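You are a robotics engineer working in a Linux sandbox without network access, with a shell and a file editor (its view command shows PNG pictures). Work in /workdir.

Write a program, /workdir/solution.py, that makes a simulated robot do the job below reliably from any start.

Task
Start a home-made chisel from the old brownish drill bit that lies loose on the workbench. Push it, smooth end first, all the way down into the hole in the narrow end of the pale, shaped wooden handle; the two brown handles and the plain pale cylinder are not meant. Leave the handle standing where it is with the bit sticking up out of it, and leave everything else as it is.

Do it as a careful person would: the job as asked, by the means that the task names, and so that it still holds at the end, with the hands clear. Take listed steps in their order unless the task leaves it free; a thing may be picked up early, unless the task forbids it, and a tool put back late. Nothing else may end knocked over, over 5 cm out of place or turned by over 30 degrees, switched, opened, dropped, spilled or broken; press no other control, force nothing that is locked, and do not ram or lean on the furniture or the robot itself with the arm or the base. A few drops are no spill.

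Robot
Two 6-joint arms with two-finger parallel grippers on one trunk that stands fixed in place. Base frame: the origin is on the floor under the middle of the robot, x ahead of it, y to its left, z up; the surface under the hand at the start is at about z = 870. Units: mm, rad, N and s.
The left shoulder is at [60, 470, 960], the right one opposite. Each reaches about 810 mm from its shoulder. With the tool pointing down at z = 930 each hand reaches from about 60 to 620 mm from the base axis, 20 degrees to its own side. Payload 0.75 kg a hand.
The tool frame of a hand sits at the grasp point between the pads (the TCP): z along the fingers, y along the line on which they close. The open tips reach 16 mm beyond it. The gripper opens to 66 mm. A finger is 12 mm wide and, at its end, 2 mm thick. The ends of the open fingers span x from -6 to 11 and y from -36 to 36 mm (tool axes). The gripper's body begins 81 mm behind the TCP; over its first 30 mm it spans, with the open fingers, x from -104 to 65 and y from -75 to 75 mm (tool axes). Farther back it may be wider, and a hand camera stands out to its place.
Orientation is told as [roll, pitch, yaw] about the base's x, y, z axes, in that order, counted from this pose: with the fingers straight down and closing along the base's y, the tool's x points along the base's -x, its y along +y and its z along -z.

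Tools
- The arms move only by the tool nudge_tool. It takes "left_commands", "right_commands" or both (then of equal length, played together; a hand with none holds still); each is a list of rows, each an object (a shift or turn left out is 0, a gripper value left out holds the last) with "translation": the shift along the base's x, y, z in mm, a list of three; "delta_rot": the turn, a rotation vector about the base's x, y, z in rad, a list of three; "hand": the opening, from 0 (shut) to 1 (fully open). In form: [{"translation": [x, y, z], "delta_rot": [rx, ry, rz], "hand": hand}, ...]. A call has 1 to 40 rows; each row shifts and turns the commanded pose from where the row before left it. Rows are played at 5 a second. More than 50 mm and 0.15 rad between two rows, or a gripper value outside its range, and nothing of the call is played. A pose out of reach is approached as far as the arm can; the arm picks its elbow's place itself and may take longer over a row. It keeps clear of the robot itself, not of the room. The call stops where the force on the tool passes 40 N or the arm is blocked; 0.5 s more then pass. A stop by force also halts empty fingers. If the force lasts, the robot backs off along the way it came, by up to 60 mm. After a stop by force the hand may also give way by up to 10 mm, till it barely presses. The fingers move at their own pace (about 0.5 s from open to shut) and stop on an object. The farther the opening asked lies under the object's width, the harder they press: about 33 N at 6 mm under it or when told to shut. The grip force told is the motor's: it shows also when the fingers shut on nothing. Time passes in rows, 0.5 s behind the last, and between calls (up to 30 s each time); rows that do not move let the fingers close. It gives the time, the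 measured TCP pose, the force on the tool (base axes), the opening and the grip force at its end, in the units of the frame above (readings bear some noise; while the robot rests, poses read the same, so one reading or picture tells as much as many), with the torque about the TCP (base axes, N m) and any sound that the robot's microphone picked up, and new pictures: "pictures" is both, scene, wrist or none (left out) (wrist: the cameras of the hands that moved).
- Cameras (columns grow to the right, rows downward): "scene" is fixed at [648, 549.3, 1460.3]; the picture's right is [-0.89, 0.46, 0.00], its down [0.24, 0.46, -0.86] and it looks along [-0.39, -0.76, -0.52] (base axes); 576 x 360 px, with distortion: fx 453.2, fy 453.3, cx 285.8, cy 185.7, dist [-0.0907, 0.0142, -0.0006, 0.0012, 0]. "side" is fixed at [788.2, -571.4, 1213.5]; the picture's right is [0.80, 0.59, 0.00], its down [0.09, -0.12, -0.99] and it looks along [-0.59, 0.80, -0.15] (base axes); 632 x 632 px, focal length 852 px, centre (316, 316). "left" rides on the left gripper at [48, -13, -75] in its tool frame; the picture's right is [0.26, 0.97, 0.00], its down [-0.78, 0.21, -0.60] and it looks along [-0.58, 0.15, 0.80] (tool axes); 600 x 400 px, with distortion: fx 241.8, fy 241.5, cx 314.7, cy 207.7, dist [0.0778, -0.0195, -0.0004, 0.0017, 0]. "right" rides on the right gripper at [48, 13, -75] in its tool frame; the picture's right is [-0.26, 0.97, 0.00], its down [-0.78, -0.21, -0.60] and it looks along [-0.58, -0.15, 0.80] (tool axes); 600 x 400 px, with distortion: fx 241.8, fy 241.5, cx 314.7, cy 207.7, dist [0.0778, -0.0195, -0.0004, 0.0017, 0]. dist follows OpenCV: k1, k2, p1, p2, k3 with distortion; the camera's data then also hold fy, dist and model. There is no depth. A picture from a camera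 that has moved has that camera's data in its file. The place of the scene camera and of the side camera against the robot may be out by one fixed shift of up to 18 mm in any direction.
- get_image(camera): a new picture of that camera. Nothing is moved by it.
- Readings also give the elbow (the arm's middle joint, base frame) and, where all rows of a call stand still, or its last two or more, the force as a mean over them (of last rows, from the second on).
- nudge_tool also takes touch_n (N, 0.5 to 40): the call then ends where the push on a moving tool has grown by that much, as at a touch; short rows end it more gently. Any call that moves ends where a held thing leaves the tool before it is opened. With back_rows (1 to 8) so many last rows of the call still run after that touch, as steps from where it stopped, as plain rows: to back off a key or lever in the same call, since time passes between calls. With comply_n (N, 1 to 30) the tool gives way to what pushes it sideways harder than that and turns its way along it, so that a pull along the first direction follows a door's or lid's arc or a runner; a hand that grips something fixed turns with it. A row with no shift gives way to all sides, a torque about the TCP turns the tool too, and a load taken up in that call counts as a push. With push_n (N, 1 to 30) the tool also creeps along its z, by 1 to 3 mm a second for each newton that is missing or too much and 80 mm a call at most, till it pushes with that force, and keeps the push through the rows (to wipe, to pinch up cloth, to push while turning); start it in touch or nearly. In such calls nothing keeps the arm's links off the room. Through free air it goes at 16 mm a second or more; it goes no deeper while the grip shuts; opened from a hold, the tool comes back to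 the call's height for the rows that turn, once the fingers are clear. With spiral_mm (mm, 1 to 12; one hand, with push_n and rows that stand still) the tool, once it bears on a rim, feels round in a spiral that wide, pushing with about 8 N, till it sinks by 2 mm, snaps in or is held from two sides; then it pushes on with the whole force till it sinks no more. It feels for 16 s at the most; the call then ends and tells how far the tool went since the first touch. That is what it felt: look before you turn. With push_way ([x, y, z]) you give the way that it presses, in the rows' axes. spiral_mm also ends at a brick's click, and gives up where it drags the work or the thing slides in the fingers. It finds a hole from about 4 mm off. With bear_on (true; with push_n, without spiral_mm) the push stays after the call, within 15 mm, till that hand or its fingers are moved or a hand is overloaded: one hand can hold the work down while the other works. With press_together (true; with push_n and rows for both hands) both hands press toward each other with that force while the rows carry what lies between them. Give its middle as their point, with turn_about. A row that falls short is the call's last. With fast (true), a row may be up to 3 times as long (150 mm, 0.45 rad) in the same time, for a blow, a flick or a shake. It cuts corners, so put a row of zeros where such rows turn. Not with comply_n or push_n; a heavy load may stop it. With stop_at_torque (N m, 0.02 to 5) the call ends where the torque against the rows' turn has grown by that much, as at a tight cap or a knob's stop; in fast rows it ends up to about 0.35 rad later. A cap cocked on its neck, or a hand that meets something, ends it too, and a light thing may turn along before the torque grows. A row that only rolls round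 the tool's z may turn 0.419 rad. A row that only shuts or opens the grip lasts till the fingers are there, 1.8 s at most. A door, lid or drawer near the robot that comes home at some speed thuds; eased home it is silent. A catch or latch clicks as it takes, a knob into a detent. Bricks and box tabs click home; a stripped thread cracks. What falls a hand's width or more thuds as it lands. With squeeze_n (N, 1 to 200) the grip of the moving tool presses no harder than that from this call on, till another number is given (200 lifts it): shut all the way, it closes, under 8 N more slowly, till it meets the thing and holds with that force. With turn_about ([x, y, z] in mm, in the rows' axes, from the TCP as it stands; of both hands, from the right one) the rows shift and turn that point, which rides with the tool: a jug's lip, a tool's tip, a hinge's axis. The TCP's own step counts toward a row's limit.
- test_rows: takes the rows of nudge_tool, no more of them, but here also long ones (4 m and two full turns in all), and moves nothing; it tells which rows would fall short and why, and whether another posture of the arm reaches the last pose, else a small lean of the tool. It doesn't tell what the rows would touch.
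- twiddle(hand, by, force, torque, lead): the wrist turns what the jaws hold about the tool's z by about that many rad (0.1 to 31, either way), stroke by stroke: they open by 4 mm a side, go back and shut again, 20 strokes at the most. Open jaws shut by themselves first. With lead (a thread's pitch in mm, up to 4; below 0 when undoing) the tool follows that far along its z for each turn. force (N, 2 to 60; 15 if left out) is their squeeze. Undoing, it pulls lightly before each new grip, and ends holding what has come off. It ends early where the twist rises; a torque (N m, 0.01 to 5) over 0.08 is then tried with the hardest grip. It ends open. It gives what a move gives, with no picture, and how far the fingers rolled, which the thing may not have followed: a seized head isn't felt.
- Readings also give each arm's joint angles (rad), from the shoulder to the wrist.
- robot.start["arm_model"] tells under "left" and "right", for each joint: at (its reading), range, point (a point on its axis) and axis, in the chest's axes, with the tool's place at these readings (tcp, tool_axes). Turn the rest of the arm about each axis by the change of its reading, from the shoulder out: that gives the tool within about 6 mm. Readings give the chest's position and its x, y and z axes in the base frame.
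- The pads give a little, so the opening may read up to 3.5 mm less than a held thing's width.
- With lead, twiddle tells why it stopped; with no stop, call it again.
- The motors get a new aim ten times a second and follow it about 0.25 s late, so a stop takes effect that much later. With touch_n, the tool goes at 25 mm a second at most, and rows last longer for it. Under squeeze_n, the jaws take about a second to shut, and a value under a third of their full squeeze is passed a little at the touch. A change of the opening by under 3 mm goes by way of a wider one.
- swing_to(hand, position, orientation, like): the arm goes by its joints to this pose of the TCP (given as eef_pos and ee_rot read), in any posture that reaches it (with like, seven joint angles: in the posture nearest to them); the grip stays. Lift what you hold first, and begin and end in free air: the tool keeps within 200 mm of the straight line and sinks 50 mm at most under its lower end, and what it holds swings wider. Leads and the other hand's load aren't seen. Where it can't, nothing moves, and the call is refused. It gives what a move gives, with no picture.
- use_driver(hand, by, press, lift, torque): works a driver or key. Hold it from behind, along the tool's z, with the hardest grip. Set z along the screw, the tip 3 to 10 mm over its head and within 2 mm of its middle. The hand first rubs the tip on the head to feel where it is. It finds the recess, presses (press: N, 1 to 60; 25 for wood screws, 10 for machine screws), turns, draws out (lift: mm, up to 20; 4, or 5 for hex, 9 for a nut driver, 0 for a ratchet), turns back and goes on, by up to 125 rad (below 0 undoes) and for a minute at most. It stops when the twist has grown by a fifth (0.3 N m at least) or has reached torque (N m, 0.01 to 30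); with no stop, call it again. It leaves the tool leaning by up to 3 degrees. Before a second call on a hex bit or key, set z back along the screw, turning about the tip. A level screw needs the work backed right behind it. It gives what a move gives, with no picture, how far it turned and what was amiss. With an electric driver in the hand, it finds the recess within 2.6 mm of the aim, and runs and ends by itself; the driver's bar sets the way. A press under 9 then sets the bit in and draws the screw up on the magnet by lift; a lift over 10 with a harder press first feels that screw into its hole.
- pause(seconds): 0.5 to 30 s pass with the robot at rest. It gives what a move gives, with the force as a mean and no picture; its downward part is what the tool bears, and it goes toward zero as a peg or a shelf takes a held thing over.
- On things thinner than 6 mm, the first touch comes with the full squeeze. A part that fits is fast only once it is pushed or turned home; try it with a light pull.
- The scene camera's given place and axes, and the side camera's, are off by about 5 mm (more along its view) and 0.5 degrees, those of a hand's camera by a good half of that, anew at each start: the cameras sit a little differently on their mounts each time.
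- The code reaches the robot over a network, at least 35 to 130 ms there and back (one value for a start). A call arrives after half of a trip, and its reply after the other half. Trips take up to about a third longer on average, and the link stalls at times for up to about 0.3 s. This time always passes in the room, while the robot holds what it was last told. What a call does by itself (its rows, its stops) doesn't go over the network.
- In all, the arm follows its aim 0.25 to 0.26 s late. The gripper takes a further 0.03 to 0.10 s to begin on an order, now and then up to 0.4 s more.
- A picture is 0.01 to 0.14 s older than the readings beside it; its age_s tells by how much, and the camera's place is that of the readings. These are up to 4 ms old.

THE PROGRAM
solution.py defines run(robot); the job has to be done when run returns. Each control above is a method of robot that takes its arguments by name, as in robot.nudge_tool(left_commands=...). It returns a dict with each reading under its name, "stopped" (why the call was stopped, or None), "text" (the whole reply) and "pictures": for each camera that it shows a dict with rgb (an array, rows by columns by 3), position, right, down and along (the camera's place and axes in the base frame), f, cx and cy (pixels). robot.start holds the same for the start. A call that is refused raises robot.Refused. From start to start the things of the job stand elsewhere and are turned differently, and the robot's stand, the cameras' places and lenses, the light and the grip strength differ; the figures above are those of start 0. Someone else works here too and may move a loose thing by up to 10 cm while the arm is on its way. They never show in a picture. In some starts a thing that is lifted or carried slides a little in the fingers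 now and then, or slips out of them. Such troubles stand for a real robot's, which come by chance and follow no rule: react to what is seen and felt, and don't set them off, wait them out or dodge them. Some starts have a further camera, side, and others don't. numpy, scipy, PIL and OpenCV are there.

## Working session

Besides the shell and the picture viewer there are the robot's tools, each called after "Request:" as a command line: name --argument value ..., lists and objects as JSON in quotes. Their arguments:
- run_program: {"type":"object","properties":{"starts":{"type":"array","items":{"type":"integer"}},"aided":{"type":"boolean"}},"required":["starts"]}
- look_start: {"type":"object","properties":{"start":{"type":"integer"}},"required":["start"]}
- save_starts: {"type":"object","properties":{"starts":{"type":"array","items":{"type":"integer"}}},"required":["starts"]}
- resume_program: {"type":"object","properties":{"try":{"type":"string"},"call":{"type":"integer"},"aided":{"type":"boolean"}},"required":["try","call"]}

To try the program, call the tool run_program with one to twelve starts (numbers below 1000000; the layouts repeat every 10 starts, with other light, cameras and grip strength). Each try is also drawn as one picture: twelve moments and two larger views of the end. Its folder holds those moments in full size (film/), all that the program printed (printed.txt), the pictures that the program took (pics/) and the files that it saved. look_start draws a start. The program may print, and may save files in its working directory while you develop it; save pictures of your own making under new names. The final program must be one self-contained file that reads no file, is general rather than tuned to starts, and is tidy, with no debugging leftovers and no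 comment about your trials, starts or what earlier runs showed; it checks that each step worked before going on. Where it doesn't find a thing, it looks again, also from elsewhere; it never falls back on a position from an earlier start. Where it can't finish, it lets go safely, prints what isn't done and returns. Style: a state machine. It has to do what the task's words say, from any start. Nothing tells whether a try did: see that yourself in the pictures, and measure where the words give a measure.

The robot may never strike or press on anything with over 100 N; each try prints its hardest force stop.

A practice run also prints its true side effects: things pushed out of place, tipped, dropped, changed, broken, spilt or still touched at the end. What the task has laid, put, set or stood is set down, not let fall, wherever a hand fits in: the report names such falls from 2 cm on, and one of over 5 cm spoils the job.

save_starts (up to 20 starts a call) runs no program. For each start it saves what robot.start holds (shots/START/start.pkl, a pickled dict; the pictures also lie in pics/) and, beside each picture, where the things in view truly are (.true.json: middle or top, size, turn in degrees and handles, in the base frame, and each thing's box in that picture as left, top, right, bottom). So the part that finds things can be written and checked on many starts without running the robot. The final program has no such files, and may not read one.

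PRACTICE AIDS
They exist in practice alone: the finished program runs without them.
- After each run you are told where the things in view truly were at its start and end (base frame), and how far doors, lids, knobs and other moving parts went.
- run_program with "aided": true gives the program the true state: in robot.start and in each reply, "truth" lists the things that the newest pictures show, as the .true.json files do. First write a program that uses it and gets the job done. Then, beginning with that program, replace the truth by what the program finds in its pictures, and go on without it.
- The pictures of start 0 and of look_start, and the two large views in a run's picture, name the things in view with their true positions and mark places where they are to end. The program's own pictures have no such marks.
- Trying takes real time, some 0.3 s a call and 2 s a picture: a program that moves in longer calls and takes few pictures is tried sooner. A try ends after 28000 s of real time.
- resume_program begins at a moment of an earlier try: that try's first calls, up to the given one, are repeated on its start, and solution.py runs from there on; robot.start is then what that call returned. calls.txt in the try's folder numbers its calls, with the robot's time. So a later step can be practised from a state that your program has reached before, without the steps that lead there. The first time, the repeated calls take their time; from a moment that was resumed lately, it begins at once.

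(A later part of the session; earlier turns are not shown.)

```bash
cd /workdir; cat > summ.py <<'E'
import json,pickle,glob,sys
for s in range(20):
    d=pickle.load(open(f'shots/{s}/start.pkl','rb'))
    th={}
    for f in glob.glob(f'shots/{s}/pics/*.true.json'):
        for t in json.load(open(f))['things']: th[t['name']]=t
    print('==',s,list(d['pictures']),d['left_eef_pos'],d['right_eef_pos'],d['chest position'],d['arm_model']['left']['point'][0])
    print('   scene',d['pictures']['scene']['position'],d['pictures']['scene']['along'],d['pictures']['scene']['f'], 'side', d['pictures'].get('side',{}).get('position'))
    for n,t in th.items():
        if 'jig' in n or 'shield' in n: continue
        print('   ',n,t.get('centre',t.get('top')),t.get('size'),t.get('yaw'),t.get('foot_top_z'))
E
python3 summ.py
```

```text
== 0 ['scene', 'right', 'left', 'side'] [270.9, 105.3, 1155.5] [266.4, -115.4, 1155.1] [0.1, -0.2, 960.0] [60.0, 470.0, -48.0]
   scene [ 648.   549.3 1460.3] [-0.3913 -0.7612 -0.5172] 453.2 side [ 788.2 -571.4 1213.5]
    old drill bit [371.0, 70.0, 874.0] [114.0, 8.0, 8.0] -27.0 [870.0, 878.0]
    ash chisel handle bore [555.0, -50.0, 970.0] [10.0, 10.0] -90.0 None
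    cherry chisel handle [560.0, -130.0, 940.0] [29.0, 29.0, 140.0] -90.0 [870.0, 1010.0]
    walnut chisel handle [560.0, 30.0, 940.0] [29.0, 29.0, 140.0] -90.0 [870.0, 1010.0]
    ash chisel handle [555.0, -50.0, 940.0] [29.0, 29.0, 140.0] -90.0 [870.0, 1010.0]
    brass ferrule [545.0, 120.0, 877.0] [24.0, 23.0, 14.0] -90.0 [870.0, 883.0]
    copper ferrule [540.0, 170.0, 877.0] [24.0, 23.0, 14.0] -90.0 [870.0, 883.0]
    thick drill bit [565.0, 288.0, 939.0] [127.0, 9.0, 10.0] 124.0 [876.0, 1003.0]
    medium drill bit [565.0, 330.0, 936.0] [121.0, 8.0, 8.0] 93.0 [876.0, 997.0]
== 1 ['scene', 'right', 'left', 'side'] [301.3, 187.4, 1155.7] [271.1, -102.8, 1155.6] [-0.0, 0.1, 960.1] [60.0, 470.0, -48.0]
   scene [ 339.6  618.9 1499.1] [ 0.0547 -0.8102 -0.5835] 393.9 side [ 455.4 -656.2 1232.9]
    old drill bit [465.0, 138.0, 874.0] [114.0, 8.0, 8.0] 65.0 [870.0, 878.0]
    ash chisel handle bore [555.0, -50.0, 970.0] [10.0, 10.0] -90.0 None
    thick drill bit [565.0, 288.0, 939.0] [127.0, 9.0, 10.0] 124.0 [876.0, 1003.0]
    cherry chisel handle [560.0, -130.0, 940.0] [29.0, 29.0, 140.0] -90.0 [870.0, 1010.0]
    copper ferrule [540.0, 170.0, 877.0] [24.0, 23.0, 14.0] -90.0 [870.0, 883.0]
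    ash chisel handle [555.0, -50.0, 940.0] [29.0, 29.0, 140.0] -90.0 [870.0, 1010.0]
    medium drill bit [565.0, 330.0, 936.0] [121.0, 8.0, 8.0] 93.0 [876.0, 997.0]
    brass ferrule [545.0, 120.0, 877.0] [24.0, 23.0, 14.0] -90.0 [870.0, 883.0]
    walnut chisel handle [560.0, 30.0, 940.0] [29.0, 29.0, 140.0] -90.0 [870.0, 1010.0]
    thin drill bit [565.0, 372.0, 927.0] [102.0, 6.0, 6.0] -84.0 [876.0, 978.0]
    drill bit block [565.0, 330.0, 888.0] [130.0, 44.0, 36.0] -90.0 [870.0, 906.0]
== 2 ['scene', 'right', 'left', 'side'] [270.1, 106.9, 1155.3] [302.5, -184.4, 1156.0] [-0.0, 0.1, 960.0] [60.0, 470.0, -48.1]
   scene [  10.5  490.9 1513.8] [ 0.3734 -0.7552 -0.5387] 453.2 side [-213.7 -540.5 1273.4]
    old drill bit [312.0, -44.0, 874.0] [114.0, 8.0, 8.0] -21.0 [870.0, 878.0]
    ash chisel handle bore [505.0, -50.0, 970.0] [10.0, 10.0] -90.0 None
    cherry chisel handle [510.0, -130.0, 940.0] [29.0, 29.0, 140.0] -90.0 [870.0, 1010.0]
    ash chisel handle [505.0, -50.0, 940.0] [29.0, 29.0, 140.0] -90.0 [870.0, 1010.0]
    walnut chisel handle [510.0, 30.0, 940.0] [29.0, 29.0, 140.0] -90.0 [870.0, 1010.0]
    brass ferrule [495.0, 120.0, 877.0] [24.0, 23.0, 14.0] -90.0 [870.0, 883.0]
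    copper ferrule [490.0, 170.0, 877.0] [24.0, 23.0, 14.0] -90.0 [870.0, 883.0]
    drill press chuck [610.0, -310.0, 1293.0] None None None
    thick drill bit [515.0, 288.0, 939.0] [127.0, 9.0, 10.0] 124.0 [876.0, 1003.0]
    medium drill bit [515.0, 330.0, 936.0] [121.0, 8.0, 8.0] 93.0 [876.0, 997.0]
    spare handle blank [620.0, -50.0, 940.0] [34.0, 34.0, 140.0] -90.0 [870.0, 1010.0]
    drill press quill [610.0, -310.0, 1398.0] None None None
    drill bit block [515.0, 330.0, 888.0] [130.0, 44.0, 36.0] -90.0 [870.0, 906.0]
== 3 ['scene', 'right', 'left', 'side'] [257.3, 134.7, 1155.9] [281.0, -74.3, 1157.1] [0.1, 0.1, 959.9] [60.0, 470.0, -48.1]
   scene [ 613.7  388.9 1675.8] [-0.2994 -0.5404 -0.7863] 453.2 side [ 756.4 1002.5 1358. ]
    old drill bit [371.0, 87.0, 874.0] [114.0, 8.0, 8.0] 47.0 [870.0, 878.0]
    ash chisel handle bore [555.0, -50.0, 970.0] [10.0, 10.0] -90.0 None
    cherry chisel handle [560.0, -130.0, 940.0] [29.0, 29.0, 140.0] -90.0 [870.0, 1010.0]
    ash chisel handle [555.0, -50.0, 940.0] [29.0, 29.0, 140.0] -90.0 [870.0, 1010.0]
    walnut chisel handle [560.0, 30.0, 940.0] [29.0, 29.0, 140.0] -90.0 [870.0, 1010.0]
    copper ferrule [540.0, 170.0, 877.0] [24.0, 23.0, 14.0] -90.0 [870.0, 883.0]
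    brass ferrule [545.0, 120.0, 877.0] [24.0, 23.0, 14.0] -90.0 [870.0, 883.0]
    thick drill bit [565.0, 288.0, 939.0] [127.0, 9.0, 10.0] 124.0 [876.0, 1003.0]
    medium drill bit [565.0, 330.0, 936.0] [121.0, 8.0, 8.0] 93.0 [876.0, 997.0]
    thin drill bit [565.0, 372.0, 927.0] [102.0, 6.0, 6.0] -84.0 [876.0, 978.0]
    spare handle blank [670.0, -50.0, 940.0] [34.0, 34.0, 140.0] -90.0 [870.0, 1010.0]
== 4 ['scene', 'right', 'left', 'side'] [264.8, 118.6, 1155.5] [278.1, -84.3, 1155.2] [0.0, -0.1, 960.0] [60.0, 470.0, -48.1]
   scene [ 558.5  597.  1506.3] [-0.267  -0.7665 -0.5842] 453.2 side [ 447.9 -642.5 1354.6]
    old drill bit [359.0, 91.0, 874.0] [114.0, 8.0, 8.0] 118.0 [870.0, 878.0]
    ash chisel handle bore [555.0, 0.0, 970.0] [10.0, 10.0] -90.0 None
    cherry chisel handle [560.0, -80.0, 940.0] [29.0, 29.0, 140.0] -90.0 [870.0, 1010.0]
    ash chisel handle [555.0, 0.0, 940.0] [29.0, 29.0, 140.0] -90.0 [870.0, 1010.0]
    walnut chisel handle [560.0, 80.0, 940.0] [29.0, 29.0, 140.0] -90.0 [870.0, 1010.0]
    brass ferrule [545.0, 170.0, 877.0] [24.0, 23.0, 14.0] -90.0 [870.0, 883.0]
    copper ferrule [540.0, 220.0, 877.0] [24.0, 23.0, 14.0] -90.0 [870.0, 883.0]
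    thick drill bit [565.0, 338.0, 939.0] [127.0, 9.0, 10.0] 124.0 [876.0, 1003.0]
    medium drill bit [565.0, 380.0, 936.0] [121.0, 8.0, 8.0] 93.0 [876.0, 997.0]
== 5 ['scene', 'right', 'left', 'side'] [309.2, 174.4, 1156.0] [263.6, -121.9, 1155.3] [-0.2, 0.1, 960.2] [60.0, 470.0, -48.0]
   scene [ 282.8  835.1 1802.1] [ 0.0603 -0.7562 -0.6515] 453.2 side [ 779.2 -560.  1193.4]
    old drill bit [392.0, 68.0, 874.0] [114.0, 8.0, 8.0] 78.0 [870.0, 878.0]
    ash chisel handle bore [555.0, -50.0, 970.0] [10.0, 10.0] -90.0 None
    thick drill bit [565.0, 288.0, 939.0] [127.0, 9.0, 10.0] 124.0 [876.0, 1003.0]
    copper ferrule [540.0, 170.0, 877.0] [24.0, 23.0, 14.0] -90.0 [870.0, 883.0]
    cherry chisel handle [560.0, -130.0, 940.0] [29.0, 29.0, 140.0] -90.0 [870.0, 1010.0]
    medium drill bit [565.0, 330.0, 936.0] [121.0, 8.0, 8.0] 93.0 [876.0, 997.0]
    brass ferrule [545.0, 120.0, 877.0] [24.0, 23.0, 14.0] -90.0 [870.0, 883.0]
    walnut chisel handle [560.0, 30.0, 940.0] [29.0, 29.0, 140.0] -90.0 [870.0, 1010.0]
    ash chisel handle [555.0, -50.0, 940.0] [29.0, 29.0, 140.0] -90.0 [870.0, 1010.0]
    thin drill bit [565.0, 372.0, 927.0] [102.0, 6.0, 6.0] -84.0 [876.0, 978.0]
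    drill bit block [565.0, 330.0, 888.0] [130.0, 44.0, 36.0] -90.0 [870.0, 906.0]
    grinder switch [676.0, 250.0, 908.0] None None None
== 6 ['scene', 'right', 'left', 'side'] [283.8, 71.4, 1154.7] [297.7, -191.8, 1156.3] [-0.0, 0.0, 960.0] [60.0, 470.0, -48.1]
   scene [ 304.5 -604.4 1509.6] [ 0.1859  0.8011 -0.569 ] 453.2 side [ 741.6  515.9 1353.1]
    old drill bit [501.0, -57.0, 874.0] [114.0, 8.0, 8.0] 102.0 [870.0, 878.0]
    ash chisel handle bore [605.0, -50.0, 970.0] [10.0, 10.0] -90.0 None
    cherry chisel handle [610.0, -130.0, 940.0] [29.0, 29.0, 140.0] -90.0 [870.0, 1010.0]
    walnut chisel handle [610.0, 30.0, 940.0] [29.0, 29.0, 140.0] -90.0 [870.0, 1010.0]
    ash chisel handle [605.0, -50.0, 940.0] [29.0, 29.0, 140.0] -90.0 [870.0, 1010.0]
    brass ferrule [595.0, 120.0, 877.0] [24.0, 23.0, 14.0] -90.0 [870.0, 883.0]
    copper ferrule [590.0, 170.0, 877.0] [24.0, 23.0, 14.0] -90.0 [870.0, 883.0]
    thick drill bit [615.0, 288.0, 939.0] [127.0, 9.0, 10.0] 124.0 [876.0, 1003.0]
== 7 ['scene', 'right', 'left', 'side'] [275.6, 92.2, 1155.0] [269.3, -107.7, 1154.6] [-0.0, -0.0, 960.0] [60.0, 470.0, -48.0]
   scene [ 562.7 -630.1 1459.8] [-0.2217  0.8406 -0.4942] 453.2 side [ 596.4  669.2 1337.3]
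    old drill bit [360.0, 6.0, 874.0] [114.0, 8.0, 8.0] 24.0 [870.0, 878.0]
    ash chisel handle bore [605.0, -50.0, 970.0] [10.0, 10.0] -90.0 None
    cherry chisel handle [610.0, -130.0, 940.0] [29.0, 29.0, 140.0] -90.0 [870.0, 1010.0]
    walnut chisel handle [610.0, 30.0, 940.0] [29.0, 29.0, 140.0] -90.0 [870.0, 1010.0]
    ash chisel handle [605.0, -50.0, 940.0] [29.0, 29.0, 140.0] -90.0 [870.0, 1010.0]
    brass ferrule [595.0, 120.0, 877.0] [24.0, 23.0, 14.0] -90.0 [870.0, 883.0]
    copper ferrule [590.0, 170.0, 877.0] [24.0, 23.0, 14.0] -90.0 [870.0, 883.0]
    thick drill bit [615.0, 288.0, 939.0] [127.0, 9.0, 10.0] 124.0 [876.0, 1003.0]
== 8 ['scene', 'right', 'left', 'side'] [262.5, 124.6, 1155.0] [274.8, -93.6, 1155.5] [-0.1, 0.1, 959.9] [60.0, 470.0, -48.1]
   scene [ 676.   375.6 1657.2] [-0.4166 -0.4804 -0.7718] 453.2 side [ 358.8  757.3 1279.1]
    old drill bit [351.0, 157.0, 874.0] [114.0, 8.0, 8.0] 179.0 [870.0, 878.0]
    ash chisel handle bore [555.0, -50.0, 970.0] [10.0, 10.0] -90.0 None
    cherry chisel handle [560.0, -130.0, 940.0] [29.0, 29.0, 140.0] -90.0 [870.0, 1010.0]
    ash chisel handle [555.0, -50.0, 940.0] [29.0, 29.0, 140.0] -90.0 [870.0, 1010.0]
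    walnut chisel handle [560.0, 30.0, 940.0] [29.0, 29.0, 140.0] -90.0 [870.0, 1010.0]
    copper ferrule [540.0, 170.0, 877.0] [24.0, 23.0, 14.0] -90.0 [870.0, 883.0]
    brass ferrule [545.0, 120.0, 877.0] [24.0, 23.0, 14.0] -90.0 [870.0, 883.0]
    thick drill bit [565.0, 288.0, 939.0] [127.0, 9.0, 10.0] 124.0 [876.0, 1003.0]
    medium drill bit [565.0, 330.0, 936.0] [121.0, 8.0, 8.0] 93.0 [876.0, 997.0]
== 9 ['scene', 'right', 'left', 'side'] [261.1, 126.0, 1155.2] [300.3, -469.8, 1158.6] [-0.1, -0.2, 960.1] [60.0, 470.0, -48.0]
   scene [ 540.4  547.4 1494.4] [-0.1932 -0.75   -0.6326] 403.2 side [ 592.9 1297.3 1664.8]
    old drill bit [471.0, 142.0, 874.0] [114.0, 8.0, 8.0] 141.0 [870.0, 878.0]
    ash chisel handle bore [555.0, 0.0, 970.0] [10.0, 10.0] -90.0 None
    walnut chisel handle [560.0, 80.0, 940.0] [29.0, 29.0, 140.0] -90.0 [870.0, 1010.0]
    sanding block [560.0, -460.0, 885.0] [110.0, 61.0, 30.0] 0.0 [870.0, 900.0]
    ash chisel handle [555.0, 0.0, 940.0] [29.0, 29.0, 140.0] -90.0 [870.0, 1010.0]
    brass ferrule [545.0, 170.0, 877.0] [24.0, 23.0, 14.0] -90.0 [870.0, 883.0]
    copper ferrule [540.0, 220.0, 877.0] [24.0, 23.0, 14.0] -90.0 [870.0, 883.0]
    cherry chisel handle [560.0, -80.0, 940.0] [29.0, 29.0, 140.0] -90.0 [870.0, 1010.0]
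    thick drill bit [565.0, 338.0, 939.0] [127.0, 9.0, 10.0] 124.0 [876.0, 1003.0]
    drill press chuck [660.0, -260.0, 1293.0] None None None
    medium drill bit [565.0, 380.0, 936.0] [121.0, 8.0, 8.0] 93.0 [876.0, 997.0]
== 10 ['scene', 'right', 'left', 'side'] [256.6, 135.8, 1155.5] [266.8, -114.4, 1155.5] [0.0, -0.1, 959.9] [60.0, 470.0, -48.0]
   scene [ 294.4  595.5 1535.5] [ 0.1446 -0.7946 -0.5896] 443.1 side [ 586.1 -626.3 1361. ]
    old drill bit [371.0, 70.0, 874.0] [114.0, 8.0, 8.0] -27.0 [870.0, 878.0]
    ash chisel handle bore [555.0, -50.0, 970.0] [10.0, 10.0] -90.0 None
    cherry chisel handle [560.0, -130.0, 940.0] [29.0, 29.0, 140.0] -90.0 [870.0, 1010.0]
    ash chisel handle [555.0, -50.0, 940.0] [29.0, 29.0, 140.0] -90.0 [870.0, 1010.0]
    walnut chisel handle [560.0, 30.0, 940.0] [29.0, 29.0, 140.0] -90.0 [870.0, 1010.0]
    copper ferrule [540.0, 170.0, 877.0] [24.0, 23.0, 14.0] -90.0 [870.0, 883.0]
    brass ferrule [545.0, 120.0, 877.0] [24.0, 23.0, 14.0] -90.0 [870.0, 883.0]
    thick drill bit [565.0, 288.0, 939.0] [127.0, 9.0, 10.0] 124.0 [876.0, 1003.0]
    medium drill bit [565.0, 330.0, 936.0] [121.0, 8.0, 8.0] 93.0 [876.0, 997.0]
    thin drill bit [565.0, 372.0, 927.0] [102.0, 6.0, 6.0] -84.0 [876.0, 978.0]
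== 11 ['scene', 'right', 'left', 'side'] [257.8, 133.1, 1155.5] [300.7, -470.3, 1158.4] [-0.1, -0.1, 960.0] [60.0, 470.0, -48.0]
   scene [ 145.6 -669.7 1665.3] [ 0.2402  0.6595 -0.7123] 403.7 side [ 300.8  945.5 1524. ]
    old drill bit [465.0, 138.0, 874.0] [114.0, 8.0, 8.0] 65.0 [870.0, 878.0]
    ash chisel handle bore [555.0, -50.0, 970.0] [10.0, 10.0] -90.0 None
    sanding block [560.0, -510.0, 885.0] [110.0, 61.0, 30.0] 0.0 [870.0, 900.0]
    walnut chisel handle [560.0, 30.0, 940.0] [29.0, 29.0, 140.0] -90.0 [870.0, 1010.0]
    copper ferrule [540.0, 170.0, 877.0] [24.0, 23.0, 14.0] -90.0 [870.0, 883.0]
    brass ferrule [545.0, 120.0, 877.0] [24.0, 23.0, 14.0] -90.0 [870.0, 883.0]
    thick drill bit [565.0, 288.0, 939.0] [127.0, 9.0, 10.0] 124.0 [876.0, 1003.0]
    drill press chuck [660.0, -310.0, 1293.0] None None None
    ash chisel handle [555.0, -50.0, 940.0] [29.0, 29.0, 140.0] -90.0 [870.0, 1010.0]
    medium drill bit [565.0, 330.0, 936.0] [121.0, 8.0, 8.0] 93.0 [876.0, 997.0]
    drill press switch [606.0, -310.0, 1418.0] None None None
== 12 ['scene', 'right', 'left', 'side'] [300.4, 470.4, 1157.9] [302.3, -185.3, 1155.6] [-0.1, 0.2, 960.1] [60.0, 470.0, -48.1]
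   scene [ 743.1  -27.1 1708.5] [-0.5027  0.1638 -0.8488] 453.2 side [ 680.9  775.3 1348.9]
    old drill bit [312.0, -44.0, 874.0] [114.0, 8.0, 8.0] -21.0 [870.0, 878.0]
    ash chisel handle bore [505.0, -50.0, 970.0] [10.0, 10.0] -90.0 None
    cherry chisel handle [510.0, -130.0, 940.0] [29.0, 29.0, 140.0] -90.0 [870.0, 1010.0]
    thin drill bit [515.0, 372.0, 927.0] [102.0, 6.0, 6.0] -84.0 [876.0, 978.0]
    ash chisel handle [505.0, -50.0, 940.0] [29.0, 29.0, 140.0] -90.0 [870.0, 1010.0]
    medium drill bit [515.0, 330.0, 936.0] [121.0, 8.0, 8.0] 93.0 [876.0, 997.0]
    glue dish [500.0, 470.0, 881.0] [66.0, 64.0, 23.0] -90.0 [870.0, 893.0]
    thick drill bit [515.0, 288.0, 939.0] [127.0, 9.0, 10.0] 124.0 [876.0, 1003.0]
    drill bit block [515.0, 330.0, 888.0] [130.0, 44.0, 36.0] -90.0 [870.0, 906.0]
    wax tin [505.0, 620.0, 883.0] [84.0, 84.0, 26.0] -90.0 [870.0, 896.0]
    walnut chisel handle [510.0, 30.0, 940.0] [29.0, 29.0, 140.0] -90.0 [870.0, 1010.0]
    spare handle blank [620.0, -50.0, 940.0] [34.0, 34.0, 140.0] -90.0 [870.0, 1010.0]
    quench cup [630.0, 550.0, 920.0] [80.0, 78.0, 100.0] -90.0 [870.0, 970.0]
== 13 ['scene', 'right', 'left', 'side'] [257.6, 133.7, 1156.0] [277.6, -85.6, 1154.9] [0.1, 0.1, 960.1] [60.0, 470.0, -48.0]
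   scene [ 332.3  616.9 1530.5] [ 0.0075 -0.8068 -0.5908] 439.8 side [ 634.7 -601.3 1348.9]
    old drill bit [371.0, 87.0, 874.0] [114.0, 8.0, 8.0] 47.0 [870.0, 878.0]
    ash chisel handle bore [555.0, -50.0, 970.0] [10.0, 10.0] -90.0 None
    cherry chisel handle [560.0, -130.0, 940.0] [29.0, 29.0, 140.0] -90.0 [870.0, 1010.0]
    ash chisel handle [555.0, -50.0, 940.0] [29.0, 29.0, 140.0] -90.0 [870.0, 1010.0]
    walnut chisel handle [560.0, 30.0, 940.0] [29.0, 29.0, 140.0] -90.0 [870.0, 1010.0]
    copper ferrule [540.0, 170.0, 877.0] [24.0, 23.0, 14.0] -90.0 [870.0, 883.0]
    brass ferrule [545.0, 120.0, 877.0] [24.0, 23.0, 14.0] -90.0 [870.0, 883.0]
    thick drill bit [565.0, 288.0, 939.0] [127.0, 9.0, 10.0] 124.0 [876.0, 1003.0]
    medium drill bit [565.0, 330.0, 936.0] [121.0, 8.0, 8.0] 93.0 [876.0, 997.0]
    thin drill bit [565.0, 372.0, 927.0] [102.0, 6.0, 6.0] -84.0 [876.0, 978.0]
== 14 ['scene', 'right', 'left', 'side'] [296.1, 194.8, 1155.7] [267.6, -112.6, 1155.7] [-0.1, -0.0, 959.8] [60.0, 470.0, -48.0]
   scene [ 575.5  546.8 1576.7] [-0.2802 -0.6902 -0.6671] 453.2 side [ 334.3 -655.2 1309. ]
    old drill bit [359.0, 91.0, 874.0] [114.0, 8.0, 8.0] 117.0 [870.0, 878.0]
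    ash chisel handle bore [555.0, 0.0, 970.0] [10.0, 10.0] -90.0 None
    cherry chisel handle [560.0, -80.0, 940.0] [29.0, 29.0, 140.0] -90.0 [870.0, 1010.0]
    walnut chisel handle [560.0, 80.0, 940.0] [29.0, 29.0, 140.0] -90.0 [870.0, 1010.0]
    copper ferrule [540.0, 220.0, 877.0] [24.0, 23.0, 14.0] -90.0 [870.0, 883.0]
    thick drill bit [565.0, 338.0, 939.0] [127.0, 9.0, 10.0] 124.0 [876.0, 1003.0]
    brass ferrule [545.0, 170.0, 877.0] [24.0, 23.0, 14.0] -90.0 [870.0, 883.0]
    ash chisel handle [555.0, 0.0, 940.0] [29.0, 29.0, 140.0] -90.0 [870.0, 1010.0]
    medium drill bit [565.0, 380.0, 936.0] [121.0, 8.0, 8.0] 93.0 [876.0, 997.0]
    thin drill bit [565.0, 422.0, 927.0] [102.0, 6.0, 6.0] -84.0 [876.0, 978.0]
    drill bit block [565.0, 380.0, 888.0] [130.0, 44.0, 36.0] -90.0 [870.0, 906.0]
== 15 ['scene', 'right', 'left', 'side'] [274.8, 94.2, 1155.2] [270.1, -106.1, 1155.0] [0.0, -0.0, 960.2] [60.0, 470.0, -48.1]
   scene [ 704.3  376.8 1604.6] [-0.4152 -0.553  -0.7224] 453.2 side [ 634.6 -619.9 1330.9]
    old drill bit [392.0, 68.0, 874.0] [114.0, 8.0, 8.0] 78.0 [870.0, 878.0]
    ash chisel handle bore [555.0, -50.0, 970.0] [10.0, 10.0] -90.0 None
    cherry chisel handle [560.0, -130.0, 940.0] [29.0, 29.0, 140.0] -90.0 [870.0, 1010.0]
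    walnut chisel handle [560.0, 30.0, 940.0] [29.0, 29.0, 140.0] -90.0 [870.0, 1010.0]
    ash chisel handle [555.0, -50.0, 940.0] [29.0, 29.0, 140.0] -90.0 [870.0, 1010.0]
    brass ferrule [545.0, 120.0, 877.0] [24.0, 23.0, 14.0] -90.0 [870.0, 883.0]
    copper ferrule [540.0, 170.0, 877.0] [24.0, 23.0, 14.0] -90.0 [870.0, 883.0]
    thick drill bit [565.0, 288.0, 939.0] [127.0, 9.0, 10.0] 124.0 [876.0, 1003.0]
    medium drill bit [565.0, 330.0, 936.0] [121.0, 8.0, 8.0] 93.0 [876.0, 997.0]
== 16 ['scene', 'right', 'left', 'side'] [268.9, 108.8, 1155.0] [294.7, -196.2, 1156.4] [0.2, -0.0, 959.9] [60.0, 470.0, -48.1]
   scene [ 619.5 -591.1 1482.2] [-0.2642  0.7709 -0.5796] 453.2 side [ 769.1  537.2 1304.2]
    old drill bit [501.0, -57.0, 874.0] [114.0, 8.0, 8.0] 102.0 [870.0, 878.0]
    ash chisel handle bore [605.0, -50.0, 970.0] [10.0, 10.0] -90.0 None
    cherry chisel handle [610.0, -130.0, 940.0] [29.0, 29.0, 140.0] -90.0 [870.0, 1010.0]
    ash chisel handle [605.0, -50.0, 940.0] [29.0, 29.0, 140.0] -90.0 [870.0, 1010.0]
    walnut chisel handle [610.0, 30.0, 940.0] [29.0, 29.0, 140.0] -90.0 [870.0, 1010.0]
    brass ferrule [595.0, 120.0, 877.0] [24.0, 23.0, 14.0] -90.0 [870.0, 883.0]
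    copper ferrule [590.0, 170.0, 877.0] [24.0, 23.0, 14.0] -90.0 [870.0, 883.0]
    thick drill bit [615.0, 288.0, 939.0] [127.0, 9.0, 10.0] 124.0 [876.0, 1003.0]
== 17 ['scene', 'right', 'left', 'side'] [263.8, 121.8, 1155.7] [267.3, -111.5, 1154.9] [0.1, 0.0, 960.0] [60.0, 470.0, -48.0]
   scene [ 614.   458.6 1642. ] [-0.2568 -0.6491 -0.7161] 453.2 side [ 403.7 -729.5 1254.9]
    old drill bit [360.0, 6.0, 874.0] [114.0, 8.0, 8.0] 24.0 [870.0, 878.0]
    ash chisel handle bore [605.0, -50.0, 970.0] [10.0, 10.0] -90.0 None
    cherry chisel handle [610.0, -130.0, 940.0] [29.0, 29.0, 140.0] -90.0 [870.0, 1010.0]
    ash chisel handle [605.0, -50.0, 940.0] [29.0, 29.0, 140.0] -90.0 [870.0, 1010.0]
    walnut chisel handle [610.0, 30.0, 940.0] [29.0, 29.0, 140.0] -90.0 [870.0, 1010.0]
    copper ferrule [590.0, 170.0, 877.0] [24.0, 23.0, 14.0] -90.0 [870.0, 883.0]
    brass ferrule [595.0, 120.0, 877.0] [24.0, 23.0, 14.0] -90.0 [870.0, 883.0]
    thick drill bit [615.0, 288.0, 939.0] [127.0, 9.0, 10.0] 124.0 [876.0, 1003.0]
== 18 ['scene', 'right', 'left', 'side'] [296.7, 194.7, 1155.5] [277.7, -84.6, 1155.1] [-0.2, 0.1, 959.9] [60.0, 470.0, -48.0]
   scene [ 708.2  328.1 1680.5] [-0.4341 -0.4339 -0.7894] 453.2 side [ 474.5 -623.  1386.9]
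    old drill bit [351.0, 157.0, 874.0] [114.0, 8.0, 8.0] 179.0 [870.0, 878.0]
    ash chisel handle bore [555.0, -50.0, 970.0] [10.0, 10.0] -90.0 None
    thick drill bit [565.0, 288.0, 939.0] [127.0, 9.0, 10.0] 124.0 [876.0, 1003.0]
    cherry chisel handle [560.0, -130.0, 940.0] [29.0, 29.0, 140.0] -90.0 [870.0, 1010.0]
    ash chisel handle [555.0, -50.0, 940.0] [29.0, 29.0, 140.0] -90.0 [870.0, 1010.0]
    copper ferrule [540.0, 170.0, 877.0] [24.0, 23.0, 14.0] -90.0 [870.0, 883.0]
    medium drill bit [565.0, 330.0, 936.0] [121.0, 8.0, 8.0] 93.0 [876.0, 997.0]
    brass ferrule [545.0, 120.0, 877.0] [24.0, 23.0, 14.0] -90.0 [870.0, 883.0]
    walnut chisel handle [560.0, 30.0, 940.0] [29.0, 29.0, 140.0] -90.0 [870.0, 1010.0]
    thin drill bit [565.0, 372.0, 927.0] [102.0, 6.0, 6.0] -84.0 [876.0, 978.0]
    drill bit block [565.0, 330.0, 888.0] [130.0, 44.0, 36.0] -90.0 [870.0, 906.0]
    spare handle blank [670.0, -50.0, 940.0] [34.0, 34.0, 140.0] -90.0 [870.0, 1010.0]
== 19 ['scene', 'right', 'left', 'side'] [256.0, 136.0, 1155.5] [280.6, -73.6, 1154.4] [-0.1, -0.2, 960.2] [60.0, 470.0, -48.0]
   scene [ 711.4  360.3 1636. ] [-0.4322 -0.4611 -0.7749] 453.2 side [ -35.1  606.  1199.9]
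    old drill bit [471.0, 142.0, 874.0] [114.0, 8.0, 8.0] 141.0 [870.0, 878.0]
    ash chisel handle bore [555.0, 0.0, 970.0] [10.0, 10.0] -90.0 None
    cherry chisel handle [560.0, -80.0, 940.0] [29.0, 29.0, 140.0] -90.0 [870.0, 1010.0]
    ash chisel handle [555.0, 0.0, 940.0] [29.0, 29.0, 140.0] -90.0 [870.0, 1010.0]
    walnut chisel handle [560.0, 80.0, 940.0] [29.0, 29.0, 140.0] -90.0 [870.0, 1010.0]
    brass ferrule [545.0, 170.0, 877.0] [24.0, 23.0, 14.0] -90.0 [870.0, 883.0]
    copper ferrule [540.0, 220.0, 877.0] [24.0, 23.0, 14.0] -90.0 [870.0, 883.0]
    thick drill bit [565.0, 338.0, 939.0] [127.0, 9.0, 10.0] 124.0 [876.0, 1003.0]
    medium drill bit [565.0, 380.0, 936.0] [121.0, 8.0, 8.0] 93.0 [876.0, 997.0]
    spare handle blank [670.0, 0.0, 940.0] [34.0, 34.0, 140.0] -90.0 [870.0, 1010.0]
```

```bash
cd /workdir; mkdir -p view; python3 -c "
import cv2,numpy as np
for cam in ['scene','left','right']:
    ims=[cv2.imread(f'shots/{s}/pics/000_{cam}.png') for s in range(12)]
    h,w=ims[0].shape[:2]
    ims=[cv2.resize(i,(w,h)) for i in ims]
    g=np.vstack([np.hstack(ims[r*3:r*3+3]) for r in range(4)])
    cv2.imwrite(f'view/all_{cam}.png',g)
"
```

```text
(no output)
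```

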